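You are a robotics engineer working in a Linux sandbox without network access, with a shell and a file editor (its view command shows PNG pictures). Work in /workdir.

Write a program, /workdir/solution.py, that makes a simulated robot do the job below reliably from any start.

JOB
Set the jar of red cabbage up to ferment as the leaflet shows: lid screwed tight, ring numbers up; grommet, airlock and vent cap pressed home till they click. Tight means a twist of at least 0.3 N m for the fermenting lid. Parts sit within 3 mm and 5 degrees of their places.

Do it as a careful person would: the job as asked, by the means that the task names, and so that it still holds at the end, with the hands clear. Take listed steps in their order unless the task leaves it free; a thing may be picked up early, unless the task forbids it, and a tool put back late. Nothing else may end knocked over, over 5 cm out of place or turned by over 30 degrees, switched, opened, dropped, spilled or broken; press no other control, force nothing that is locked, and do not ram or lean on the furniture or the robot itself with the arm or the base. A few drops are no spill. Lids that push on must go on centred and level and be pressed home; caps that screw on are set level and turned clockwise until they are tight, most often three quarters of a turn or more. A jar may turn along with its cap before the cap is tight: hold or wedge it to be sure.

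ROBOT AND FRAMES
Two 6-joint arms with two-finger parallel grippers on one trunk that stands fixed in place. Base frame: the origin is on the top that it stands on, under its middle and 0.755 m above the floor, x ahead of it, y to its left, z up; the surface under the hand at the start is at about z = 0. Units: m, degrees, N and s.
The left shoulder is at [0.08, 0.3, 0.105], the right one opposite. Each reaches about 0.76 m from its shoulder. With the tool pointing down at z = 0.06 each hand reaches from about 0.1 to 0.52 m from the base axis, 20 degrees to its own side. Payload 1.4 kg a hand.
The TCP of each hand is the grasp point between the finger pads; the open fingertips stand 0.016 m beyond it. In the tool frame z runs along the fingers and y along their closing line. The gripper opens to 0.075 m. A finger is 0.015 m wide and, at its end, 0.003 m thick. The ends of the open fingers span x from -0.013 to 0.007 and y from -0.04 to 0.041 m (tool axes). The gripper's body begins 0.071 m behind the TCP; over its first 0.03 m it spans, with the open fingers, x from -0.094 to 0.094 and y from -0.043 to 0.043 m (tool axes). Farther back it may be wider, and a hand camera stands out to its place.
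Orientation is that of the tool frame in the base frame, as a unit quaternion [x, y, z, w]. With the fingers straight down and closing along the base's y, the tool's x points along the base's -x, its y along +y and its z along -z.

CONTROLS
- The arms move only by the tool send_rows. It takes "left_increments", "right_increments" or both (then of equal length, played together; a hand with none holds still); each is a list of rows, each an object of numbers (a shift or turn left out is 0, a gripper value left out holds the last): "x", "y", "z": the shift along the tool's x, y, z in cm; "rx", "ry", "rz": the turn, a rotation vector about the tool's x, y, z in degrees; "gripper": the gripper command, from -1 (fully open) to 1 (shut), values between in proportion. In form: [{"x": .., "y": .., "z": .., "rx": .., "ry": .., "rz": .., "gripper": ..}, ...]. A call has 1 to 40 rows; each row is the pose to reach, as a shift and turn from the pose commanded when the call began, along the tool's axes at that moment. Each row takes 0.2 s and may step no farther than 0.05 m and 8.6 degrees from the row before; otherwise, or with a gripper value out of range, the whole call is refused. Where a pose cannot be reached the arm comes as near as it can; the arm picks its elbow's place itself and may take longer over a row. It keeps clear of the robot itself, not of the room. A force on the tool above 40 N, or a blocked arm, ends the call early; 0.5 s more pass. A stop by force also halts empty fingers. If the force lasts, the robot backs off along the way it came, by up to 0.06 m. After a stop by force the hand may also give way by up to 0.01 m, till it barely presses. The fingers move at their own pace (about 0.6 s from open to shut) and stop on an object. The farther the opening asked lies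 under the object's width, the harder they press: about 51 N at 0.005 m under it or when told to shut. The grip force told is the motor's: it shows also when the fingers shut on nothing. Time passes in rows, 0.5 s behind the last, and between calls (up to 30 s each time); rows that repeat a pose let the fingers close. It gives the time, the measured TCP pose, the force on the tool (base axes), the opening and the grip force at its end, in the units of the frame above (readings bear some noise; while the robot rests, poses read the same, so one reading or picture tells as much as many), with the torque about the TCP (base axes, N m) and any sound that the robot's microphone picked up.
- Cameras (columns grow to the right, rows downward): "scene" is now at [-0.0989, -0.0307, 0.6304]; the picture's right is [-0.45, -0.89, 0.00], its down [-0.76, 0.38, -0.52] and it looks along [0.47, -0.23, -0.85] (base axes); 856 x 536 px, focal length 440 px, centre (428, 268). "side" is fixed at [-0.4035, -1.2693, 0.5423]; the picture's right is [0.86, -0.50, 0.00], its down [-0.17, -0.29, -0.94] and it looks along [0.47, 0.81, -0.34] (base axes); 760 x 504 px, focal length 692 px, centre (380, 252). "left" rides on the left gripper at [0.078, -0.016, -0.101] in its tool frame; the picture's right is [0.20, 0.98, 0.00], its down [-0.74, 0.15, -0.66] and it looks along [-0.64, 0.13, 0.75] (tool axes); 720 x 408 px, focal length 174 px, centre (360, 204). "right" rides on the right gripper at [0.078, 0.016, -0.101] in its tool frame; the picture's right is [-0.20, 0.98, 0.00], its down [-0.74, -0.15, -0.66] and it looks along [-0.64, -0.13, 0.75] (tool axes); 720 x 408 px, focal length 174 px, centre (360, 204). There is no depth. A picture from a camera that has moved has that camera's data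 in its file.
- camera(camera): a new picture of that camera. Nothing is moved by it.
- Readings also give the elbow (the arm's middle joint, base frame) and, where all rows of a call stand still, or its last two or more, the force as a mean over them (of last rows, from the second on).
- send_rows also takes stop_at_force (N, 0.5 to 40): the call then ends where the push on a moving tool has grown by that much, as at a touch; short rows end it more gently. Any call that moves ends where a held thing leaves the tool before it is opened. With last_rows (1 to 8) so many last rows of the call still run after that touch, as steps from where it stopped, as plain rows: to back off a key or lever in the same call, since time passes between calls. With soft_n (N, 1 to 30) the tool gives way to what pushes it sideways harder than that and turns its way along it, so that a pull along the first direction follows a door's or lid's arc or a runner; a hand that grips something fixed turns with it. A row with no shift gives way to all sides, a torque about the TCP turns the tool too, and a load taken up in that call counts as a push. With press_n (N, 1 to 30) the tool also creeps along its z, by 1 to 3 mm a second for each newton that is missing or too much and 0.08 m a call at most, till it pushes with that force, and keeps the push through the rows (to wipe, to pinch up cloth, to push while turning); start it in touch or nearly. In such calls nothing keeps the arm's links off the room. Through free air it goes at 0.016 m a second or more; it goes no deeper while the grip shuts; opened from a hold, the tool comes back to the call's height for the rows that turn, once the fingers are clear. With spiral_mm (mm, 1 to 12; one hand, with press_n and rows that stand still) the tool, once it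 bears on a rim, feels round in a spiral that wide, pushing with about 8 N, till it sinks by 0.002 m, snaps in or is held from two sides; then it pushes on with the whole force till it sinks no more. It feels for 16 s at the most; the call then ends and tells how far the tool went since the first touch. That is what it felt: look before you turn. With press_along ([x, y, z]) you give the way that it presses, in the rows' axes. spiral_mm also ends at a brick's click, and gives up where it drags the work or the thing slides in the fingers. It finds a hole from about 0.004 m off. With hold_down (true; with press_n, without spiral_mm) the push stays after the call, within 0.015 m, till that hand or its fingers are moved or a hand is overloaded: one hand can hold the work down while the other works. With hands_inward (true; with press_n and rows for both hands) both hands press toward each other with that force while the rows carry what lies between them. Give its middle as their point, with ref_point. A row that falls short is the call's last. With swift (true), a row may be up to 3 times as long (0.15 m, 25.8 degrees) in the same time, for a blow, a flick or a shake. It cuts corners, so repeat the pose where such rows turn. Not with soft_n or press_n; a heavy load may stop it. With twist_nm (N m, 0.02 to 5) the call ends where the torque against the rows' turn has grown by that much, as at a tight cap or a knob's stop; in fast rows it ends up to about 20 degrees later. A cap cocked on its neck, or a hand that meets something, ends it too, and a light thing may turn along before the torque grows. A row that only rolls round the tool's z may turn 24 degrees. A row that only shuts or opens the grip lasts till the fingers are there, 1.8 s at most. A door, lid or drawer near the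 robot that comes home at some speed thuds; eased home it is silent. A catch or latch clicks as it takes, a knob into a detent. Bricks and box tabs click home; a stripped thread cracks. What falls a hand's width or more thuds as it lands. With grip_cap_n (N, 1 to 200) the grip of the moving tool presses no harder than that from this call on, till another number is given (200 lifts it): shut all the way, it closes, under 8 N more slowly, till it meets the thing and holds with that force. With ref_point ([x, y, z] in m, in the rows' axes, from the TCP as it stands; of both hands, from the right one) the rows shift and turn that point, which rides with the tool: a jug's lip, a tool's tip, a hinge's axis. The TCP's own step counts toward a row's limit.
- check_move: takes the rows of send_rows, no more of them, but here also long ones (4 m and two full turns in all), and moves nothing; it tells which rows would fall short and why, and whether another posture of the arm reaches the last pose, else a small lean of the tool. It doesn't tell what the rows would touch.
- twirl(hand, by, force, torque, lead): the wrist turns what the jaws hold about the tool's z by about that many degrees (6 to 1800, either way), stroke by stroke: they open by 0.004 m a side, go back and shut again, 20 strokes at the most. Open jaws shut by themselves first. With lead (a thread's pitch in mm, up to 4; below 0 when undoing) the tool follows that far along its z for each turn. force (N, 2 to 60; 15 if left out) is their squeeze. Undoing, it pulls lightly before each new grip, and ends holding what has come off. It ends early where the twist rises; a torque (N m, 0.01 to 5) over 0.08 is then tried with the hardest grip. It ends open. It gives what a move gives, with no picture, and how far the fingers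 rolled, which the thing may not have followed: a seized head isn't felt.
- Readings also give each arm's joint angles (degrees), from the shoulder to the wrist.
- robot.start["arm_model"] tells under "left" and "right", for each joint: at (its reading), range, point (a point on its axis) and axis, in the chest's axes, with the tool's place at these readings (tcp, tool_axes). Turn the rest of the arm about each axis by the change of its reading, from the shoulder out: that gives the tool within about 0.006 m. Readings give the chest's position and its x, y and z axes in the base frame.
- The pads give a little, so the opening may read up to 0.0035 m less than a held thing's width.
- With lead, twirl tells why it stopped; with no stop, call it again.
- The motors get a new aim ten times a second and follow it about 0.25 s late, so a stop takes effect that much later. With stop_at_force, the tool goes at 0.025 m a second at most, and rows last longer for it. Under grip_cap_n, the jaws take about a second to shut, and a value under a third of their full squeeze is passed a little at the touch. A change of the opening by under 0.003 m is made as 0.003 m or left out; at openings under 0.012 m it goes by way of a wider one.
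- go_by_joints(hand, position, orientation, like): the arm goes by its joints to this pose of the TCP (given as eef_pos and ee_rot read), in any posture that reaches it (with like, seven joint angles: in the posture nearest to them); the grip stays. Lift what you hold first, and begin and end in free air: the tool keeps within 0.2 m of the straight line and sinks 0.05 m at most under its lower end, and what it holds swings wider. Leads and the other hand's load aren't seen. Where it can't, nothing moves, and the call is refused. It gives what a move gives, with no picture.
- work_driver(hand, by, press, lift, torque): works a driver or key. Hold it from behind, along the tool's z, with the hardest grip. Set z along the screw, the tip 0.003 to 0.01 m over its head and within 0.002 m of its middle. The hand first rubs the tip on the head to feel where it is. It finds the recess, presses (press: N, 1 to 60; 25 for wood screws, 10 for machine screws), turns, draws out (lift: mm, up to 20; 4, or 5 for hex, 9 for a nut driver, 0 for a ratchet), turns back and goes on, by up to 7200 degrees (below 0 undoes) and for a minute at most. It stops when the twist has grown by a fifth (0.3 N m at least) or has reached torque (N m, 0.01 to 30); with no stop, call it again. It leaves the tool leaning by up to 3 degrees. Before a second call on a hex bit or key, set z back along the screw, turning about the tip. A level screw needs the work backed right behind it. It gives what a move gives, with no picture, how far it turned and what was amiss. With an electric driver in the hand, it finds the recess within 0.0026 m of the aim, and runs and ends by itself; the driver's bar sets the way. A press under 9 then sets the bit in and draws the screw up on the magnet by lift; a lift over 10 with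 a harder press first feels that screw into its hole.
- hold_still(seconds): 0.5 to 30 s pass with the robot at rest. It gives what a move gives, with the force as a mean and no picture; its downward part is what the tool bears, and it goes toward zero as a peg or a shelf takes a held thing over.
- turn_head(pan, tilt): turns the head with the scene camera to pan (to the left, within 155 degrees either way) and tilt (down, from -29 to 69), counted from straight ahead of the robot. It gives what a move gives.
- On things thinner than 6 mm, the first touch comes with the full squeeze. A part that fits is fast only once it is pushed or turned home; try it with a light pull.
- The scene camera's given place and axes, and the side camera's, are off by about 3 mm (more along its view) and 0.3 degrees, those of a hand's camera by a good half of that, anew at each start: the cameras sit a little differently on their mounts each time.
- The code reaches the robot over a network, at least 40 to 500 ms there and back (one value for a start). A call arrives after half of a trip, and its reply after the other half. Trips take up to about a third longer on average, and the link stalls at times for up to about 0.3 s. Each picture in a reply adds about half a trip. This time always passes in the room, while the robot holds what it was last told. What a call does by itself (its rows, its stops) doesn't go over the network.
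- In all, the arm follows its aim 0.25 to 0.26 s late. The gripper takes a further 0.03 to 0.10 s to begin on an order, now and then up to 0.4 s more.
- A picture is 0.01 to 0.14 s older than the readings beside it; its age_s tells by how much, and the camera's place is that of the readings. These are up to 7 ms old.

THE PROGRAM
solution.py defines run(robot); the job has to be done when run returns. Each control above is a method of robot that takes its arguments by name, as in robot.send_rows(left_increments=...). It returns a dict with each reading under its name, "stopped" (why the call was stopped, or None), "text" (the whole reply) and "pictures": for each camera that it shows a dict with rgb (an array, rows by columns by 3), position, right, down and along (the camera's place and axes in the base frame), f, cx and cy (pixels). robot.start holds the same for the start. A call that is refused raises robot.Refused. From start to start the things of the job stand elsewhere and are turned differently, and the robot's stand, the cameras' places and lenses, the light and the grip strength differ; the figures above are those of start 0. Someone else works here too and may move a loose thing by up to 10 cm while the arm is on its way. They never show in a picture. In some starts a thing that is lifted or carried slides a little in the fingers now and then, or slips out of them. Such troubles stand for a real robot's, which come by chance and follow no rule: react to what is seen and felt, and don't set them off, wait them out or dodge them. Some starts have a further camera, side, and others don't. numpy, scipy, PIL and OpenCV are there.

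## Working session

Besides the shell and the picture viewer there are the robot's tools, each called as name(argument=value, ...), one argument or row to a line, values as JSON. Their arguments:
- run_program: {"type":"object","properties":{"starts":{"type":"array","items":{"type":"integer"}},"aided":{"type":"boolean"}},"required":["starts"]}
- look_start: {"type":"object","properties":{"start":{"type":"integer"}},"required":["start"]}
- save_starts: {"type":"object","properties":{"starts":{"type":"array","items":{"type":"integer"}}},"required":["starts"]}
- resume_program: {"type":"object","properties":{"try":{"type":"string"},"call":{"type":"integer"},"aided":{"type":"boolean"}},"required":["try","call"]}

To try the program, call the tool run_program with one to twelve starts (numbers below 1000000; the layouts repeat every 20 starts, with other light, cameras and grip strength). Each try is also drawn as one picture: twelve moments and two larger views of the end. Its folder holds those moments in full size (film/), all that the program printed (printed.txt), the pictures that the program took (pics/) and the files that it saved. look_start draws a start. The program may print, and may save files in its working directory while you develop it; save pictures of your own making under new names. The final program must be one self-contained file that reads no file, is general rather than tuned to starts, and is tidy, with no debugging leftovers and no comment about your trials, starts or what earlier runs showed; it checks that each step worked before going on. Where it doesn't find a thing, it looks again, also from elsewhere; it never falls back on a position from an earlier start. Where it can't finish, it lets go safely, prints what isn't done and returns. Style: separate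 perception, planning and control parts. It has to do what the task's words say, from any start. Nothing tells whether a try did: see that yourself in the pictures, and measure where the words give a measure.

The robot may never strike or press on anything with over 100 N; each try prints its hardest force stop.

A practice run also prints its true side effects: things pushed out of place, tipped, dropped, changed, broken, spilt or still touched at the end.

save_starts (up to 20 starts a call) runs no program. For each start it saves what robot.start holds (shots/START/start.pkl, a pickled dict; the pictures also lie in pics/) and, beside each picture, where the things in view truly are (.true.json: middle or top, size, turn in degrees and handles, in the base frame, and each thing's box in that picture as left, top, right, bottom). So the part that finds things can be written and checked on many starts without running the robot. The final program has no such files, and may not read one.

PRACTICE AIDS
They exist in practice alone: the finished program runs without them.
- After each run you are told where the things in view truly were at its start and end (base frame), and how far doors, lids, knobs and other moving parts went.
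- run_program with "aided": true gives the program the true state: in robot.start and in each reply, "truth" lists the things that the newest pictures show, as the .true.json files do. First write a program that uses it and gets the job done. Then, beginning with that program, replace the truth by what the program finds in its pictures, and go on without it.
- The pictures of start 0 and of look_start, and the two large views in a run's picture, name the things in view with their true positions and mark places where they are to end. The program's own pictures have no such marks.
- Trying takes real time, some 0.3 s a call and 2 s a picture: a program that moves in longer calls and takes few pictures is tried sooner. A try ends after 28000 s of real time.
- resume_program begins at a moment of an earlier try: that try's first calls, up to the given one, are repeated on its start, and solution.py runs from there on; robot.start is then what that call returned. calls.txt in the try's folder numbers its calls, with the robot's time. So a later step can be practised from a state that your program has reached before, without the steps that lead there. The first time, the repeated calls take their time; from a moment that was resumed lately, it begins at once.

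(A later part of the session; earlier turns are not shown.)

run_program(
  starts=[1,2,3,9,11,17],
  aided=true,
)

```text
start 1: the program ran to its end; ended at 252 s after 188 calls; force stops 0; side effects: kraut lid is still touched; picture: runs/017_start1/film.png
truly, at the start (base frame, m): press plate middle [0.199, 0.048, 0.033], turned -81.0 degrees; stoneware weight middle [0.404, 0.101, 0.028], turned 124.0 degrees; day counter ring middle [0.297, -0.27, 0.017], turned 18.0 degrees; airlock float middle [0.201, -0.288, 0.026], turned 96.0 degrees; fermenting lid middle [0.232, 0.204, 0.037], turned 37.0 degrees; grommet middle [0.286, -0.198, 0.021], turned -130.0 degrees; airlock middle [0.4, -0.219, 0.028], turned -162.0 degrees; vent cap middle [0.214, -0.349, 0.018], turned 71.0 degrees; jar of red cabbage middle [0.3, -0.07, 0.075], turned -90.0 degrees; fermenting board middle [0.3, -0.07, 0.019], turned -90.0 degrees; candlestick middle [0.693, 0.319, 0.07], turned -79.0 degrees; dinner candle middle [0.693, 0.32, 0.238], turned 105.0 degrees; candlestick middle [0.678, 0.48, 0.07], turned -92.0 degrees; dinner candle middle [0.678, 0.482, 0.238], turned 93.0 degrees; leaflet middle [0.665, 0.0, 0.133], turned -90.0 degrees; serving turntable middle [0.644, -0.636, 0.022], turned to -0.0 degrees (shut 0.0, open 360.0)
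truly, at the end (base frame, m): press plate middle [0.301, -0.068, 0.113], turned -106.0 degrees; stoneware weight middle [0.301, -0.067, 0.111], turned 145.0 degrees; day counter ring middle [0.297, -0.27, 0.017], turned 18.0 degrees; airlock float middle [0.201, -0.288, 0.026], turned 96.0 degrees; fermenting lid middle [0.299, -0.068, 0.162], turned -2.0 degrees; grommet middle [0.286, -0.198, 0.021], turned -130.0 degrees; airlock middle [0.399, -0.215, 0.028], turned 104.0 degrees; vent cap middle [0.214, -0.349, 0.018], turned 71.0 degrees; jar of red cabbage middle [0.3, -0.07, 0.075], turned -90.0 degrees; fermenting board middle [0.3, -0.07, 0.019], turned -90.0 degrees; leaflet middle [0.665, 0.0, 0.133], turned -90.0 degrees
truly, parts that move: serving turntable turns from 0 (shut) to 360 (open) degrees: -0 at the start, -0 to -0 on the way, -0 at the end
Not done: fermenting lid (the fermenting lid does not go in)

start 2: the program ran to its end; ended at 333 s after 186 calls; force stops 0; side effects: none; picture: runs/017_start2/film.png
truly, at the start (base frame, m): press plate middle [0.443, 0.018, 0.028], turned -7.0 degrees; stoneware weight middle [0.402, 0.161, 0.028], turned -66.0 degrees; day counter ring middle [0.382, -0.223, 0.017], turned 83.0 degrees; airlock float middle [0.181, -0.026, 0.026], turned -6.0 degrees; fermenting lid middle [0.221, 0.323, 0.037], turned -179.0 degrees; grommet middle [0.256, -0.263, 0.021], turned 170.0 degrees; airlock middle [0.285, -0.187, 0.028], turned -110.0 degrees; vent cap middle [0.26, -0.058, 0.018], turned -128.0 degrees; serving turntable middle [0.614, -0.414, 0.022], turned to -0.0 degrees (shut 0.0, open 360.0); jar of red cabbage middle [0.3, 0.03, 0.075], turned -90.0 degrees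; candlestick middle [0.667, 0.4, 0.07], turned -90.0 degrees; fermenting board middle [0.3, 0.03, 0.019], turned -90.0 degrees; dinner candle middle [0.667, 0.402, 0.238], turned 94.0 degrees; salt shaker middle [0.605, -0.523, 0.06], turned -82.0 degrees; leaflet middle [0.665, 0.1, 0.133], turned -90.0 degrees; pepper shaker middle [0.656, -0.515, 0.06], turned -82.0 degrees
truly, at the end (base frame, m): press plate middle [0.302, 0.03, 0.113], turned 2.0 degrees; stoneware weight middle [0.302, 0.031, 0.111], turned -99.0 degrees; day counter ring middle [0.382, -0.223, 0.017], turned 83.0 degrees; airlock float middle [0.181, -0.026, 0.026], turned -6.0 degrees; fermenting lid middle [0.3, 0.03, 0.146], turned -57.0 degrees; grommet middle [0.256, -0.263, 0.021], turned 170.0 degrees; airlock middle [0.283, -0.188, 0.028], turned -176.0 degrees; vent cap middle [0.26, -0.058, 0.018], turned -128.0 degrees; jar of red cabbage middle [0.3, 0.03, 0.075], turned -95.0 degrees; fermenting board middle [0.3, 0.03, 0.019], turned -90.0 degrees; leaflet middle [0.665, 0.1, 0.133], turned -90.0 degrees; salt shaker middle [0.605, -0.523, 0.06], turned -82.0 degrees; serving turntable middle [0.614, -0.414, 0.022], turned to -0.0 degrees (shut 0.0, open 360.0); pepper shaker middle [0.656, -0.515, 0.06], turned -82.0 degrees
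truly, parts that move: serving turntable turns from 0 (shut) to 360 (open) degrees: -0 at the start, -0 to -0 on the way, -0 at the end
Not done: fermenting lid (a pose is out of the arm's reach)

start 3: the program ran to its end; ended at 483 s after 322 calls; force stops 0; side effects: none; picture: runs/017_start3/film.png
truly, at the start (base frame, m): press plate middle [0.278, 0.068, 0.033], turned -64.0 degrees; stoneware weight middle [0.401, 0.103, 0.028], turned -86.0 degrees; day counter ring middle [0.184, -0.242, 0.017], turned -108.0 degrees; airlock float middle [0.324, -0.245, 0.026], turned -108.0 degrees; fermenting lid middle [0.199, 0.187, 0.037], turned -85.0 degrees; grommet middle [0.315, -0.173, 0.021], turned -90.0 degrees; airlock middle [0.413, -0.305, 0.028], turned -59.0 degrees; vent cap middle [0.346, -0.32, 0.018], turned 99.0 degrees; jar of red cabbage middle [0.3, -0.07, 0.075], turned -90.0 degrees; candlestick middle [0.645, 0.319, 0.07], turned -73.0 degrees; dinner candle middle [0.645, 0.32, 0.238], turned 111.0 degrees; fermenting board middle [0.3, -0.07, 0.019], turned -90.0 degrees; candlestick middle [0.649, 0.474, 0.07], turned -83.0 degrees; dinner candle middle [0.649, 0.475, 0.238], turned 101.0 degrees; leaflet middle [0.665, 0.0, 0.133], turned -90.0 degrees
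truly, at the end (base frame, m): press plate middle [0.301, -0.072, 0.113], turned -71.0 degrees; stoneware weight middle [0.301, -0.071, 0.111], turned -109.0 degrees; day counter ring middle [0.299, -0.07, 0.164], turned -101.0 degrees; airlock float middle [0.324, -0.245, 0.026], turned -108.0 degrees; fermenting lid middle [0.3, -0.07, 0.146], turned 127.0 degrees; grommet middle [0.314, -0.173, 0.021], turned -93.0 degrees; airlock middle [0.416, -0.309, 0.028], turned -47.0 degrees; vent cap middle [0.346, -0.32, 0.018], turned 99.0 degrees; jar of red cabbage middle [0.3, -0.07, 0.075], turned -93.0 degrees; fermenting board middle [0.3, -0.07, 0.019], turned -90.0 degrees; leaflet middle [0.665, 0.0, 0.133], turned -90.0 degrees; dinner candle middle [0.649, 0.475, 0.238], turned 101.0 degrees; dinner candle middle [0.645, 0.32, 0.238], turned 111.0 degrees; candlestick middle [0.649, 0.474, 0.07], turned -83.0 degrees; candlestick middle [0.645, 0.319, 0.07], turned -73.0 degrees
Not done: grommet (the fingers did not close on the grommet)

start 9: the program ran to its end; ended at 366 s after 257 calls; force stops 0; side effects: none; picture: runs/017_start9/film.png
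truly, at the start (base frame, m): press plate middle [0.203, 0.06, 0.033], turned 171.0 degrees; stoneware weight middle [0.445, 0.172, 0.022], turned 83.0 degrees; day counter ring middle [0.246, -0.184, 0.017], turned -170.0 degrees; airlock float middle [0.23, -0.282, 0.026], turned -123.0 degrees; fermenting lid middle [0.281, 0.192, 0.037], turned 143.0 degrees; grommet middle [0.211, -0.076, 0.021], turned -19.0 degrees; airlock middle [0.096, -0.05, 0.016], turned 134.0 degrees; vent cap middle [0.389, -0.085, 0.018], turned -31.0 degrees; candlestick middle [0.63, 0.388, 0.07], turned -96.0 degrees; dinner candle middle [0.63, 0.389, 0.238], turned 88.0 degrees; jar of red cabbage middle [0.3, -0.02, 0.075], turned -90.0 degrees; fermenting board middle [0.3, -0.02, 0.019], turned -90.0 degrees; leaflet middle [0.665, 0.05, 0.133], turned -90.0 degrees; serving turntable middle [0.625, -0.556, 0.022], turned to -0.0 degrees (shut 0.0, open 360.0); candlestick middle [0.682, 0.529, 0.07], turned -88.0 degrees; dinner candle middle [0.682, 0.531, 0.238], turned 96.0 degrees
truly, at the end (base frame, m): press plate middle [0.299, -0.022, 0.113], turned 167.0 degrees; stoneware weight middle [0.299, -0.021, 0.111], turned 38.0 degrees; day counter ring middle [0.299, -0.02, 0.164], turned -149.0 degrees; airlock float middle [0.23, -0.282, 0.026], turned -123.0 degrees; fermenting lid middle [0.3, -0.02, 0.146], turned -7.0 degrees; grommet middle [0.212, -0.074, 0.021], turned -10.0 degrees; airlock middle [0.096, -0.05, 0.016], turned 134.0 degrees; vent cap middle [0.389, -0.085, 0.018], turned -31.0 degrees; jar of red cabbage middle [0.3, -0.02, 0.075], turned -93.0 degrees; fermenting board middle [0.3, -0.02, 0.019], turned -90.0 degrees; dinner candle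 middle [0.63, 0.389, 0.238], turned 88.0 degrees; candlestick middle [0.63, 0.388, 0.07], turned -96.0 degrees; dinner candle middle [0.682, 0.531, 0.238], turned 96.0 degrees
truly, parts that move: serving turntable turns from 0 (shut) to 360 (open) degrees: -0 at the start, -0 to -0 on the way, -0 at the end
Not done: grommet (the fingers did not close on the grommet)

start 11: the program ran to its end; ended at 392 s after 247 calls; force stops 0; side effects: none; picture: runs/017_start11/film.png
truly, at the start (base frame, m): press plate middle [0.15, 0.141, 0.033], turned -177.0 degrees; stoneware weight middle [0.385, 0.067, 0.024], turned 161.0 degrees; day counter ring middle [0.376, -0.2, 0.015], turned 75.0 degrees; airlock float middle [0.148, -0.365, 0.026], turned -86.0 degrees; fermenting lid middle [0.25, 0.175, 0.037], turned -90.0 degrees; grommet middle [0.306, -0.242, 0.021], turned -66.0 degrees; airlock middle [0.329, -0.474, 0.016], turned 117.0 degrees; vent cap middle [0.387, -0.324, 0.012], turned -20.0 degrees; candlestick middle [0.596, 0.314, 0.07], turned -115.0 degrees; dinner candle middle [0.597, 0.315, 0.238], turned 70.0 degrees; jar of red cabbage middle [0.25, -0.07, 0.075], turned -90.0 degrees; fermenting board middle [0.25, -0.07, 0.019], turned -90.0 degrees; candlestick middle [0.647, 0.462, 0.07], turned -95.0 degrees; dinner candle middle [0.647, 0.464, 0.238], turned 89.0 degrees; leaflet middle [0.615, 0.0, 0.133], turned -90.0 degrees; serving turntable middle [0.602, -0.625, 0.022], turned to -0.0 degrees (shut 0.0, open 360.0)
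truly, at the end (base frame, m): press plate middle [0.251, -0.07, 0.113], turned 148.0 degrees; stoneware weight middle [0.251, -0.07, 0.111], turned 115.0 degrees; day counter ring middle [0.251, -0.07, 0.164], turned 101.0 degrees; airlock float middle [0.148, -0.365, 0.026], turned -87.0 degrees; fermenting lid middle [0.25, -0.07, 0.146], turned 124.0 degrees; grommet middle [0.306, -0.241, 0.021], turned -67.0 degrees; airlock middle [0.329, -0.474, 0.016], turned 117.0 degrees; vent cap middle [0.388, -0.324, 0.012], turned -19.0 degrees; jar of red cabbage middle [0.25, -0.07, 0.075], turned -95.0 degrees; fermenting board middle [0.25, -0.07, 0.019], turned -90.0 degrees; dinner candle middle [0.597, 0.315, 0.238], turned 70.0 degrees; leaflet middle [0.615, 0.0, 0.133], turned -90.0 degrees; candlestick middle [0.596, 0.314, 0.07], turned -115.0 degrees; dinner candle middle [0.647, 0.464, 0.238], turned 89.0 degrees; threaded spindle middle [0.15, -0.27, -0.274], turned -90.0 degrees; candlestick middle [0.647, 0.462, 0.07], turned -95.0 degrees
truly, parts that move: serving turntable turns from 0 (shut) to 360 (open) degrees: -0 at the start, -0 to -0 on the way, -0 at the end
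Not done: grommet (the fingers did not close on the grommet)

start 17: the program ran to its end; ended at 404 s after 282 calls; force stops 0; side effects: none; picture: runs/017_start17/film.png
truly, at the start (base frame, m): press plate middle [0.194, 0.181, 0.033], turned 12.0 degrees; stoneware weight middle [0.427, 0.179, 0.026], turned 158.0 degrees; day counter ring middle [0.275, -0.18, 0.017], turned 48.0 degrees; airlock float middle [0.363, -0.118, 0.026], turned 180.0 degrees; fermenting lid middle [0.306, 0.284, 0.037], turned 113.0 degrees; grommet middle [0.254, -0.31, 0.021], turned -100.0 degrees; airlock middle [0.443, -0.11, 0.02], turned -79.0 degrees; vent cap middle [0.181, -0.137, 0.018], turned 113.0 degrees; candlestick middle [0.658, 0.373, 0.07], turned -80.0 degrees; dinner candle middle [0.657, 0.374, 0.238], turned 104.0 degrees; jar of red cabbage middle [0.3, -0.02, 0.075], turned -90.0 degrees; fermenting board middle [0.3, -0.02, 0.019], turned -90.0 degrees; leaflet middle [0.665, 0.05, 0.133], turned -90.0 degrees; candlestick middle [0.656, 0.533, 0.07], turned -93.0 degrees; dinner candle middle [0.656, 0.534, 0.238], turned 92.0 degrees; serving turntable middle [0.671, -0.519, 0.022], turned to -0.0 degrees (shut 0.0, open 360.0)
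truly, at the end (base frame, m): press plate middle [0.302, -0.019, 0.113], turned -9.0 degrees; stoneware weight middle [0.301, -0.019, 0.111], turned 130.0 degrees; day counter ring middle [0.3, -0.019, 0.164], turned 62.0 degrees; airlock float middle [0.363, -0.118, 0.026], turned 179.0 degrees; fermenting lid middle [0.3, -0.02, 0.146], turned -68.0 degrees; grommet middle [0.253, -0.311, 0.021], turned -98.0 degrees; airlock middle [0.445, -0.109, 0.016], turned -83.0 degrees; vent cap middle [0.181, -0.137, 0.018], turned 113.0 degrees; jar of red cabbage middle [0.3, -0.02, 0.075], turned -92.0 degrees; fermenting board middle [0.3, -0.02, 0.019], turned -90.0 degrees; dinner candle middle [0.657, 0.374, 0.238], turned 104.0 degrees; dinner candle middle [0.656, 0.534, 0.238], turned 92.0 degrees; candlestick middle [0.658, 0.373, 0.07], turned -80.0 degrees
truly, parts that move: serving turntable turns from 0 (shut) to 360 (open) degrees: -0 at the start, -0 to -0 on the way, -0 at the end
Not done: grommet (the fingers did not close on the grommet)
```

```bash
cd /workdir; cat > dev/sec.sh <<'E'
#!/bin/bash
# sec.sh run pattern : prints one step's section of the log
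awk -v p="$2" '/^== /{on=($0 ~ p)} on' /workdir/runs/$1/log.txt | cut -c1-${3:-170}
E
chmod +x dev/sec.sh; dev/sec.sh 017_start1 lid | tail -42; for s in 3 9 11 17; do dev/sec.sh 017_start$s grommet | tail -4; done; dev/sec.sh 017_start2 lid | tail -14
```

```text
  offset [-0.12 -0.55  3.04] entry 2.2 tilt 1.3
  poised [-0.35  0.09  0.    0.37 -0.05 -0.46  0.  ]
  lowered [ 0.05 -0.14  1.03] [0.2, -0.6, 0.7]
  measure c130 pics [48, 49] lid q0.61 (m0.41 s0.75 sh1.6) at [  0.3  -0.1 161.1] tilt 0.9 | true [  1.   1. 161.] tilt 1 moved [-0.16 -0.06  0.17 -0.52  0.  ]
       jar q0.00 (m0.00 s0.00 sh0.0) at [  0.   0. 136.] tilt 0.0
  offset [0.38 0.25 1.67] entry 2.2 tilt 0.9
  poised [ 0.03  0.08 -0.   -0.31 -0.02 -0.01  0.  ]
  lowered [0.41 0.09 1.02] [-2.2, 4.0, -1.9]
  measure c137 pics [50, 51] lid q0.59 (m0.43 s0.70 sh1.6) at [ -0.3  -0.4 160.5] tilt 0.4 | true [  0.   1. 161.] tilt 0 moved [ 0.11  0.11 -0.08 -0.02  0.05]
       jar q0.00 (m0.00 s0.00 sh0.0) at [  0.   0. 136.] tilt 0.0
  offset [-0.35 -0.23  1.14] entry 2.2 tilt 0.4
  poised [-0.56 -0.36  0.   -0.2  -0.05  0.04 -0.  ]
  lowered [-0.04 -0.3   1.77] [-0.4, 0.9, -0.5]
  measure c147 pics [52, 53] lid q0.61 (m0.41 s0.74 sh1.6) at [ -0.2  -0.  160.5] tilt 0.6 | true [  1.   2. 161.] tilt 1 moved [-0.2  -0.07  0.2   0.42  0.03]
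       jar q0.00 (m0.00 s0.00 sh0.0) at [  0.   0. 136.] tilt 0.0
  offset [-0.04  0.16  1.14] entry 2.2 tilt 0.6
  poised [ 0.57 -0.02 -0.    0.3  -0.05  0.08 -0.  ]
  lowered [-0.3  -0.56  2.6 ] [1.9, -2.4, 1.9]
  measure c157 pics [54, 55] lid q0.62 (m0.41 s0.76 sh1.5) at [ -1.1  -0.9 161.2] tilt 0.7 | true [  0.   1. 162.] tilt 2 moved [ 0.29  0.04 -0.29  0.14 -0.19]
       jar q0.28 (m0.08 s0.79 sh0.1) at [ -0.2  -0.1 135.5] tilt 0.0
  offset [-0.62 -1.03  2.29] entry 2.2 tilt 0.8
  poised [-0.09  0.06 -0.    0.23 -0.2   0.07 -0.  ]
  lowered [ 0.25 -0.51  2.52] [-0.4, 2.2, -0.8]
  measure c162 pics [56, 57] lid q0.57 (m0.38 s0.70 sh1.6) at [  0.2   0.1 162.2] tilt 1.5 | true [  1.   2. 163.] tilt 2 moved [ 0.14  0.    0.31 -0.09 -0.32]
       jar q0.34 (m0.15 s0.88 sh0.2) at [ -1.3  -0.1 135.3] tilt 0.1
  offset [ 2.04 -0.17  3.5 ] entry 2.2 tilt 1.5
  poised [ 0.25  0.04 -0.    0.19 -0.15  0.02 -0.  ]
  lowered [-0.14  0.35  2.05] [-0.6, 1.9, -0.4]
  measure c168 pics [58, 59] lid q0.62 (m0.41 s0.77 sh1.5) at [ -1.5   0.4 160.8] tilt 0.4 | true [  0.   2. 162.] tilt 1 moved [-0.24  0.06 -0.13  0.03  0.44]
       jar q0.28 (m0.08 s0.82 sh0.1) at [ -0.9  -0.1 135.4] tilt 0.0
  offset [-0.38  0.58  2.01] entry 2.2 tilt 0.4
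  poised [ 0.26 -0.13  0.    0.24 -0.05  0.04 -0.  ]
  lowered [-0.91  0.37  1.13] [1.1, -3.6, 1.9]
  measure c177 pics [60, 61] lid q0.62 (m0.43 s0.75 sh1.5) at [ -2.2   0.3 159.5] tilt 0.6 | true [ -1.   2. 160.] tilt 1 moved [ 0.19 -0.05 -0.17  0.03 -0.16]
       jar q0.00 (m0.00 s0.00 sh0.0) at [ -0.9  -0.1 135.4] tilt 0.0
  offset [-1.08  0.29  0.75] entry 2.2 tilt 0.6
  poised [-0.53 -0.44  0.    0.31 -0.14  0.17 -0.  ]
  lowered [-0.04 -0.11  0.9 ] [-0.3, 0.5, 0.6]
  measure c187 pics [62, 63] lid q0.62 (m0.42 s0.75 sh1.5) at [ -2.1  -0.4 159.9] tilt 1.0 | true [ -1.   1. 161.] tilt 2 moved [-0.13  0.01  0.12  0.03  0.02]
       jar q0.00 (m0.00 s0.00 sh0.0) at [ -0.9  -0.1 135.4] tilt 0.0
  offset [-0.84 -0.57  1.09] entry 2.2 tilt 1.0
TROUBLE the fermenting lid does not go in
  look c319 pics [93, 91, 92] grommet q0.68 (m0.51 s0.80 sh3.0) at [  15.6 -105.1   20.9] tilt 0.7 | true [  15. -103.   21.] tilt 0
  at grasp [ 0.53  0.36  0.78 -0.47  0.14 -0.1 ]
  closed 12.9 force 26.8
TROUBLE the fingers did not close on the grommet
  look c250 pics [80, 78, 79] grommet q0.66 (m0.57 s0.72 sh3.0) at [-89.5 -55.7  20.5] tilt 1.0 | true [-89. -56.  21.] tilt 0
  at grasp [ 0.45  0.23 -0.11  0.38 -2.88  0.19]
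  closed 12.6 force 25.6
TROUBLE the fingers did not close on the grommet
  look c244 pics [76, 74, 75] grommet q0.80 (m0.69 s0.88 sh3.0) at [  54.5 -172.5   21. ] tilt 0.4 | true [  56. -172.   21.] tilt 0
  at grasp [-0.56  0.42 -0.72 -0.23  0.41  0.22]
  closed 12.5 force 29.1
TROUBLE the fingers did not close on the grommet
  look c277 pics [82, 80, 81] grommet q0.72 (m0.58 s0.82 sh3.0) at [ -46.4 -288.4   20.6] tilt 0.4 | true [ -46. -290.   21.] tilt 0
  at grasp [-0.38 -0.77  0.56  0.13  0.32 -0.24]
  closed 13.2 force 26.2
TROUBLE the fingers did not close on the grommet
  measure c174 pics [56, 57] lid q0.86 (m0.85 s0.87 sh1.3) at [  0.7   0.9 146.7] tilt 0.8 | true [  1.   0. 147.] tilt 0 moved [-1.37 -0.02 -0.17  0.75  0.07]
       jar q0.00 (m0.00 s0.00 sh0.0) at [  0.3  -0.3 137.1] tilt 0.2
  offset [  0.81   1.32 -13.79] entry 2.2 tilt 1.0
  turned 429 lag 0.8 twist 0.11 [  0.86   2.03 -14.2 ] [-1.2, -0.5, 2.7] [0.01, -0.06, 0.11]
  turned 449 lag 0.7 twist 0.12 [ -0.46   1.1  -14.5 ] [-0.4, 2.2, 1.3] [-0.14, -0.04, 0.11]
  turned 468 lag 0.6 twist 0.13 [ -0.52   0.99 -14.44] [3.1, -2.6, 7.6] [0.1, -0.04, 0.13]
  turned 488 lag 0.7 twist 0.11 [ -0.02   1.62 -14.86] [-4.8, 5.6, 0.2] [-0.09, 0.04, 0.12]
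  turned 507 lag 0.8 twist 0.12 [  0.15   1.63 -14.95] [-3.6, 2.5, 2.3] [0.15, -0.18, 0.14]
  turned 527 lag 1.5 twist 0.24 [  0.42   1.48 -15.38] [-2.7, 4.0, 0.0] [-0.06, -0.39, 0.27]
  turned 533 lag 2.1 twist 0.33 [  0.76   1.5  -15.52] [-4.5, 4.4, -0.2] [-0.08, -0.5, 0.37]
  turned 540 lag 2.7 twist 0.48 [  0.94   1.7  -15.56] [-4.3, 4.0, 0.0] [-0.1, -0.56, 0.52]
  turned 546 lag 3.1 twist 0.58 [  0.91   1.47 -15.53] [-3.1, 3.1, 1.5] [0.06, -0.46, 0.61]
  turned 553 lag 3.9 twist 0.71 [  0.51   1.02 -15.52] [-4.2, 3.2, 0.6] [-0.04, -0.43, 0.76]
TROUBLE a pose is out of the arm's reach
```

```bash
cd /workdir && for s in 3 9 11 17; do dev/sec.sh 017_start$s ring | grep -v "look\|at grasp"; done; grep -h "^==" runs/017_start3/log.txt
```

```text
== day counter ring t=391 call 268 cpu 20
grasp left lean 32 cost 2.8
  closed 50.3 force 20.8
  lifted c283 pics [80] ring q0.67 (m0.57 s0.80 sh0.9) at [-112.6 -171.7   69.1] tilt 2.6 | true [-113. -170.   69.] tilt 2 moved [-1.44  1.02 -0.15  1.07  0.42]
  watcher right
  measure c288 pics [81, 82] ring q0.67 (m0.59 s0.71 sh1.5) at [ -3.2   1.6 186.3] tilt 1.4 | true [ -3.   1. 186.] tilt 1 moved [-2.35 -0.16  1.18 -0.13  0.31]
       lid q0.64 (m0.52 s0.72 sh1.8) at [ -0.2  -0.1 145.5] tilt 0.5 | true [  0.   0. 146.] tilt 0
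  offset [-2.76  1.87 60.33] entry 49.0 tilt 1.5
  poised [ 0.34 -0.42  0.    0.28  0.21 -0.35  0.  ]
  measure c292 pics [83, 84] ring q0.71 (m0.61 s0.78 sh1.5) at [ -1.4   0.1 178.3] tilt 0.8 | true [ -1.   0. 178.] tilt 0 moved [ 0.07  0.1  -0.03 -0.51  0.03]
       lid q0.66 (m0.48 s0.78 sh1.7) at [ -0.2  -0.3 146. ] tilt 0.4 | true [  0.   0. 146.] tilt 0
  offset [-0.98  0.43 51.84] entry 49.0 tilt 1.1
  poised [-0.07 -0.26 -0.    0.15  0.22 -0.3   0.  ]
  lowered [-0.01  0.31 45.43] [-2.4, 2.5, -1.3]
  measure c301 pics [85, 86] ring q0.70 (m0.63 s0.75 sh1.5) at [  0.1  -0.6 171.7] tilt 1.5 | true [ -1.  -1. 171.] tilt 1 moved [ 0.21  0.08 -0.23  0.17 -0.2 ]
       lid q0.67 (m0.53 s0.77 sh1.6) at [  0.4  -0.3 145.8] tilt 0.5 | true [  0.   0. 146.] tilt 0
  offset [-0.1  -0.08 45.44] entry 49.0 tilt 1.7
  down [-0.51 -0.08 39.5 ] [2.1, -2.8, 4.6]
  pushed 3 [ 0.25  0.64 38.61] [-1.9, 2.3, -0.1] open 50.3
  pushed 5 [-0.32  0.44 37.92] [1.8, -1.5, 6.6] open 50.3
  measure c306 pics [87, 88] ring q0.73 (m0.68 s0.76 sh1.4) at [  0.3  -0.  165.1] tilt 0.4 | true [ -1.   0. 165.] tilt 0 moved [ 0.1   0.05  0.03 -0.66  0.65]
       lid q0.72 (m0.61 s0.79 sh1.6) at [  0.5  -0.3 145.7] tilt 0.7 | true [  0.   0. 146.] tilt 0
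  offset [-0.02  0.38 38.87] entry 49.0 tilt 1.0
  inspect c311 pics [89, 90] ring q0.76 (m0.71 s0.79 sh1.8) at [  0.6  -0.1 165. ] tilt 0.2 | true [ -1.   0. 164.] tilt 0
       lid q0.75 (m0.66 s0.81 sh1.7) at [  0.8  -0.3 145.8] tilt 0.9 | true [  0.   0. 146.] tilt 0
  ended [-0.02  0.3  38.78] seat 37.7 tilt 0.9
== day counter ring t=273 call 188 cpu 17
grasp right lean 25 cost 3.1
spot day counter ring ring q0.81 (m0.73 s0.85 sh1.0) at [  23.5 -196.1   15.7] tilt 2.0 | true [  21. -197.   17.] tilt 0
grasp right lean 25 cost 3.4
  closed 50.3 force 22.2
  lifted c203 pics [65] ring q0.66 (m0.67 s0.71 sh0.9) at [  24.1 -195.5   70.9] tilt 0.5 | true [  23. -196.   72.] tilt 0 moved [ 0.45 -0.81  0.96 -0.58 -0.69]
  watcher left
  measure c208 pics [66, 67] ring q0.63 (m0.60 s0.65 sh1.6) at [  0.8   0.  186.6] tilt 1.6 | true [  1.   0. 187.] tilt 1 moved [-1.03  0.01  0.89  1.7   0.44]
       lid q0.76 (m0.71 s0.80 sh1.7) at [ -0.5   0.2 145.3] tilt 0.5 | true [  0.   0. 146.] tilt 0
  offset [ 1.53 -0.23 60.74] entry 49.0 tilt 2.0
  poised [-0.14  0.39 -0.    0.05  0.23  0.17  0.  ]
  measure c213 pics [68, 69] ring q0.63 (m0.51 s0.70 sh1.5) at [ -2.4  -0.8 179.4] tilt 2.9 | true [ -2.   0. 179.] tilt 2 moved [-1.15  0.33  0.67 -1.32  2.13]
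       lid q0.76 (m0.65 s0.84 sh1.6) at [ -0.2   0.4 145.8] tilt 0.4 | true [  0.   0. 146.] tilt 0
  offset [-2.   -1.47 53.09] entry 49.0 tilt 2.8
  poised [ 0.41  0.17  0.   -0.34  0.29  0.76 -0.  ]
  lowered [-0.45  0.85 47.57] [-2.1, -3.3, -1.0]
  measure c222 pics [70, 71] ring q0.66 (m0.61 s0.69 sh1.3) at [  0.6   2.3 173.8] tilt 3.2 | true [  0.   2. 173.] tilt 4 moved [ 0.76 -0.39 -0.65  0.63  0.04]
       lid q0.79 (m0.67 s0.87 sh1.6) at [  0.2   0.6 146.3] tilt 0.3 | true [  0.   0. 146.] tilt 0
  offset [ 0.42  1.49 47.01] entry 49.0 tilt 3.3
  poised [ 0.14 -0.93  0.   -0.1   0.36  0.74 -0.  ]
  lowered [ 0.63  1.51 46.05] [-1.6, -1.6, 0.5]
  measure c232 pics [72, 73] ring q0.62 (m0.57 s0.66 sh1.3) at [  1.8   1.5 173.2] tilt 6.2 | true [  0.   2. 172.] tilt 6 moved [-0.2  -0.19  0.12 -0.5   2.58]
       lid q0.77 (m0.65 s0.85 sh1.6) at [  1.1   0.6 146.5] tilt 0.4 | true [  0.   0. 146.] tilt 0
  offset [ 0.58  0.47 46.24] entry 49.0 tilt 6.4
  down [ 0.13 -1.   40.19] [1.8, 2.1, 3.4]
  pushed 3 [ 0.25 -1.45 39.1 ] [-2.2, -2.7, -0.2] open 50.0
  pushed 5 [-0.17 -1.56 38.18] [1.2, 0.8, 5.8] open 50.0
  measure c237 pics [74, 75] ring q0.64 (m0.54 s0.70 sh1.3) at [  0.4  -0.3 166.4] tilt 1.7 | true [ -1.   0. 165.] tilt 1 moved [-0.34  0.31  0.53  0.44  1.46]
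       lid q0.75 (m0.66 s0.81 sh1.6) at [  1.4   0.5 146.4] tilt 0.7 | true [  0.   0. 146.] tilt 0
  offset [-0.96 -0.86 39.43] entry 49.0 tilt 2.2
  inspect c242 pics [76, 77] ring q0.79 (m0.73 s0.82 sh1.7) at [  0.9   0.4 166.2] tilt 0.3 | true [ -1.   0. 164.] tilt 0
       lid q0.79 (m0.72 s0.84 sh1.7) at [  1.6   0.8 146.8] tilt 0.3 | true [  0.   0. 146.] tilt 0
  ended [-0.67 -0.36 38.9 ] seat 37.7 tilt 0.7
== day counter ring t=311 call 194 cpu 17
grasp right lean 25 cost 2.6
  closed 50.8 force 20.8
  lifted c206 pics [63] ring q0.84 (m0.92 s0.83 sh0.9) at [ 129.5 -134.7   68.1] tilt 24.3 | true [ 130. -136.   67.] tilt 24 moved [-0.82 -0.44  0.4  -1.04  1.22]
  watcher left
  measure c211 pics [64, 65] ring q0.79 (m0.74 s0.82 sh1.3) at [  2.2  -0.4 187.9] tilt 0.8 | true [  2.  -1. 188.] tilt 0 moved [-0.17  0.06  0.01  0.15  0.37]
       lid q0.74 (m0.74 s0.74 sh1.8) at [  0.3   0.4 144.8] tilt 0.5 | true [  0.   0. 146.] tilt 0
  offset [ 1.8  -1.23 62.57] entry 49.0 tilt 0.5
  poised [ 0.13  0.56 -0.    0.06  0.48  0.3  -0.  ]
  measure c216 pics [66, 67] ring q0.73 (m0.70 s0.75 sh1.4) at [  0.3  -0.8 177.3] tilt 1.6 | true [  0.  -2. 177.] tilt 1 moved [ 0.2  -0.1  -0.17  0.9  -0.54]
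       lid q0.75 (m0.73 s0.76 sh1.7) at [  0.5   0.6 145.3] tilt 0.3 | true [  0.   0. 146.] tilt 0
  offset [-0.36 -1.54 51.43] entry 49.0 tilt 1.5
  poised [ 0.11  0.54 -0.    0.08  0.64 -0.14 -0.  ]
  lowered [ 0.92  0.28 44.24] [-2.1, -2.0, -2.8]
  measure c225 pics [68, 69] ring q0.78 (m0.79 s0.77 sh1.4) at [  1.1   1.  170.5] tilt 3.6 | true [  0.   1. 171.] tilt 2 moved [-0.16 -0.13  0.01 -0.08  0.54]
       lid q0.80 (m0.77 s0.82 sh1.7) at [  0.9   0.2 145.1] tilt 0.6 | true [  0.   0. 146.] tilt 0
  offset [-0.09  0.5  44.93] entry 49.0 tilt 3.6
  down [-0.25  0.47 39.73] [1.5, 1.9, 4.5]
  pushed 3 [ 0.31 -0.15 39.1 ] [-1.2, -1.1, -0.7] open 50.8
  pushed 5 [-0.14 -0.07 38.9 ] [2.7, 2.2, 6.7] open 50.8
  measure c230 pics [70, 71] ring q0.73 (m0.70 s0.75 sh1.3) at [  2.1   0.4 164.9] tilt 1.1 | true [  1.   0. 165.] tilt 1 moved [ 0.25 -0.03 -0.29  0.41  0.33]
       lid q0.80 (m0.76 s0.83 sh1.6) at [  1.2   0.4 145.2] tilt 0.6 | true [  0.   0. 146.] tilt 0
  offset [ 0.83 -0.17 39.17] entry 49.0 tilt 1.1
  inspect c235 pics [72, 73] ring q0.82 (m0.82 s0.82 sh1.7) at [  2.3   0.4 164.9] tilt 0.3 | true [  1.   0. 164.] tilt 0
       lid q0.81 (m0.78 s0.84 sh1.7) at [  1.5   0.4 145.4] tilt 0.6 | true [  0.   0. 146.] tilt 0
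  ended [ 0.84 -0.12 38.96] seat 37.7 tilt 0.9
== day counter ring t=292 call 197 cpu 18
grasp right lean 25 cost 3.3
  closed 49.7 force 25.4
  lifted c209 pics [63] ring q0.78 (m0.67 s0.90 sh0.9) at [ -21.4 -159.4   69.7] tilt 1.3 | true [ -24. -160.   71.] tilt 0 moved [ 1.15 -1.09  0.95  0.08 -1.  ]
  watcher left
  measure c214 pics [64, 65] ring q0.65 (m0.56 s0.72 sh1.4) at [ -2.4   1.3 189.4] tilt 2.6 | true [ -2.   1. 189.] tilt 2 moved [-2.7   0.73  1.93  0.22  2.35]
       lid q0.80 (m0.77 s0.83 sh1.6) at [  0.7   0.6 145.2] tilt 0.6 | true [  0.   0. 146.] tilt 0
  offset [-2.94  0.33 63.73] entry 49.0 tilt 2.7
  poised [-0.02 -0.26  0.    0.05  0.18  0.18  0.  ]
  measure c219 pics [66, 67] ring q0.68 (m0.57 s0.75 sh1.4) at [ -0.2   0.9 178.5] tilt 1.4 | true [  0.   1. 178.] tilt 1 moved [ 0.06 -0.24 -0.03 -0.87  0.1 ]
       lid q0.82 (m0.71 s0.89 sh1.5) at [  0.8   0.8 145.7] tilt 0.3 | true [  0.   0. 146.] tilt 0
  offset [-0.84 -0.14 52.39] entry 49.0 tilt 1.1
  poised [ 0.42 -0.01  0.   -0.05  0.06  0.28 -0.  ]
  lowered [-0.53  0.3  48.62] [-1.9, -1.1, 1.3]
  measure c228 pics [68, 69] ring q0.75 (m0.64 s0.83 sh1.2) at [ -0.1   1.9 174.8] tilt 2.0 | true [ -1.   2. 174.] tilt 1 moved [-0.09 -0.02 -0.11 -0.21  0.52]
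       lid q0.79 (m0.70 s0.84 sh1.4) at [  1.1   0.9 145.8] tilt 0.3 | true [  0.   0. 146.] tilt 0
  offset [-1.12  0.73 48.48] entry 49.0 tilt 1.9
  poised [ 0.05 -0.51  0.   -0.24 -0.08  0.52 -0.  ]
  lowered [ 0.09  0.44 47.86] [-0.3, -1.0, 1.6]
  measure c238 pics [70, 71] ring q0.75 (m0.63 s0.83 sh1.3) at [  1.7   0.9 174.5] tilt 2.7 | true [  1.   1. 174.] tilt 1 moved [-0.14 -0.08 -0.06 -0.15  0.39]
       lid q0.81 (m0.75 s0.85 sh1.5) at [  1.5   0.8 145.9] tilt 0.5 | true [  0.   0. 146.] tilt 0
  offset [ 0.36 -0.28 48.02] entry 49.0 tilt 2.5
  poised [ 0.19 -0.52  0.   -0.03  0.15  0.31 -0.  ]
  lowered [ 0.18  0.65 48.77] [-1.0, -1.5, 1.9]
  measure c248 pics [72, 73] ring q0.66 (m0.55 s0.74 sh1.4) at [  0.8   2.1 175.8] tilt 1.1 | true [  0.   2. 174.] tilt 1 moved [-0.11  0.13  0.2   0.47 -0.37]
       lid q0.81 (m0.74 s0.86 sh1.4) at [  1.6   0.9 146.2] tilt 0.5 | true [  0.   0. 146.] tilt 0
  offset [-0.7   0.98 49.12] entry 49.0 tilt 1.0
  poised [ 0.56 -0.06  0.   -0.05  0.02  0.35 -0.  ]
  lowered [-0.7   0.18 46.02] [-1.9, -2.1, 0.7]
  measure c258 pics [74, 75] ring q0.75 (m0.65 s0.82 sh1.2) at [  2.3   1.1 172.2] tilt 2.1 | true [  1.   1. 171.] tilt 1 moved [ 0.4  -0.32 -0.33 -0.28 -0.13]
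       lid q0.78 (m0.71 s0.83 sh1.5) at [  1.8   1.  146.5] tilt 0.5 | true [  0.   0. 146.] tilt 0
  offset [ 0.63 -0.12 45.25] entry 49.0 tilt 2.0
  down [ 0.46 -0.51 39.44] [2.0, 2.2, 4.5]
  pushed 3 [-0.41 -0.25 39.03] [-1.1, -1.9, 1.7] open 49.6
  pushed 5 [ 0.12 -0.99 38.62] [-0.2, 0.5, 7.2] open 49.6
  measure c263 pics [76, 77] ring q0.68 (m0.57 s0.75 sh1.2) at [  1.    0.7 166.6] tilt 1.1 | true [  0.   1. 165.] tilt 2 moved [-0.19  0.07 -0.07 -0.03  1.11]
       lid q0.78 (m0.75 s0.80 sh1.5) at [  1.8   0.9 146.4] tilt 0.8 | true [  0.   0. 146.] tilt 0
  offset [-0.54 -0.27 39.62] entry 49.0 tilt 1.4
  inspect c268 pics [78, 79] ring q0.81 (m0.77 s0.83 sh1.7) at [  1.7   1.5 165.8] tilt 0.0 | true [  0.   1. 164.] tilt 0
       lid q0.82 (m0.76 s0.86 sh1.6) at [  2.1   1.2 146.4] tilt 0.7 | true [  0.   0. 146.] tilt 0
  ended [-0.19  0.26 38.93] seat 37.7 tilt 0.7
== press plate t=38 call 20 cpu 6
== stoneware weight t=106 call 65 cpu 10
== fermenting lid t=231 call 175 cpu 15
== day counter ring t=391 call 268 cpu 20
== grommet t=455 call 311 cpu 23
```

```bash
cd /workdir && python3 -c "
import cv2,numpy as np
a=[cv2.imread('runs/017_start%d/ov5.jpg'%i)[:,:690] for i in (3,9,11,17)]
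a=np.vstack([np.hstack(a[:2]),np.hstack(a[2:]),cv2.imread('runs/017_start17/ov4.jpg')[:460],cv2.imread('runs/017_start1/ov3.jpg')[:460]])
cv2.imwrite('v/a.png',a)"; ls runs/017_start17/film | head -20
```

```text
00_0s.png
01_29s.png
02_55s.png
03_74s.png
04_97s.png
05_125s.png
06_158s.png
07_200s.png
08_237s.png
09_272s.png
10_342s.png
11_404s.png
```

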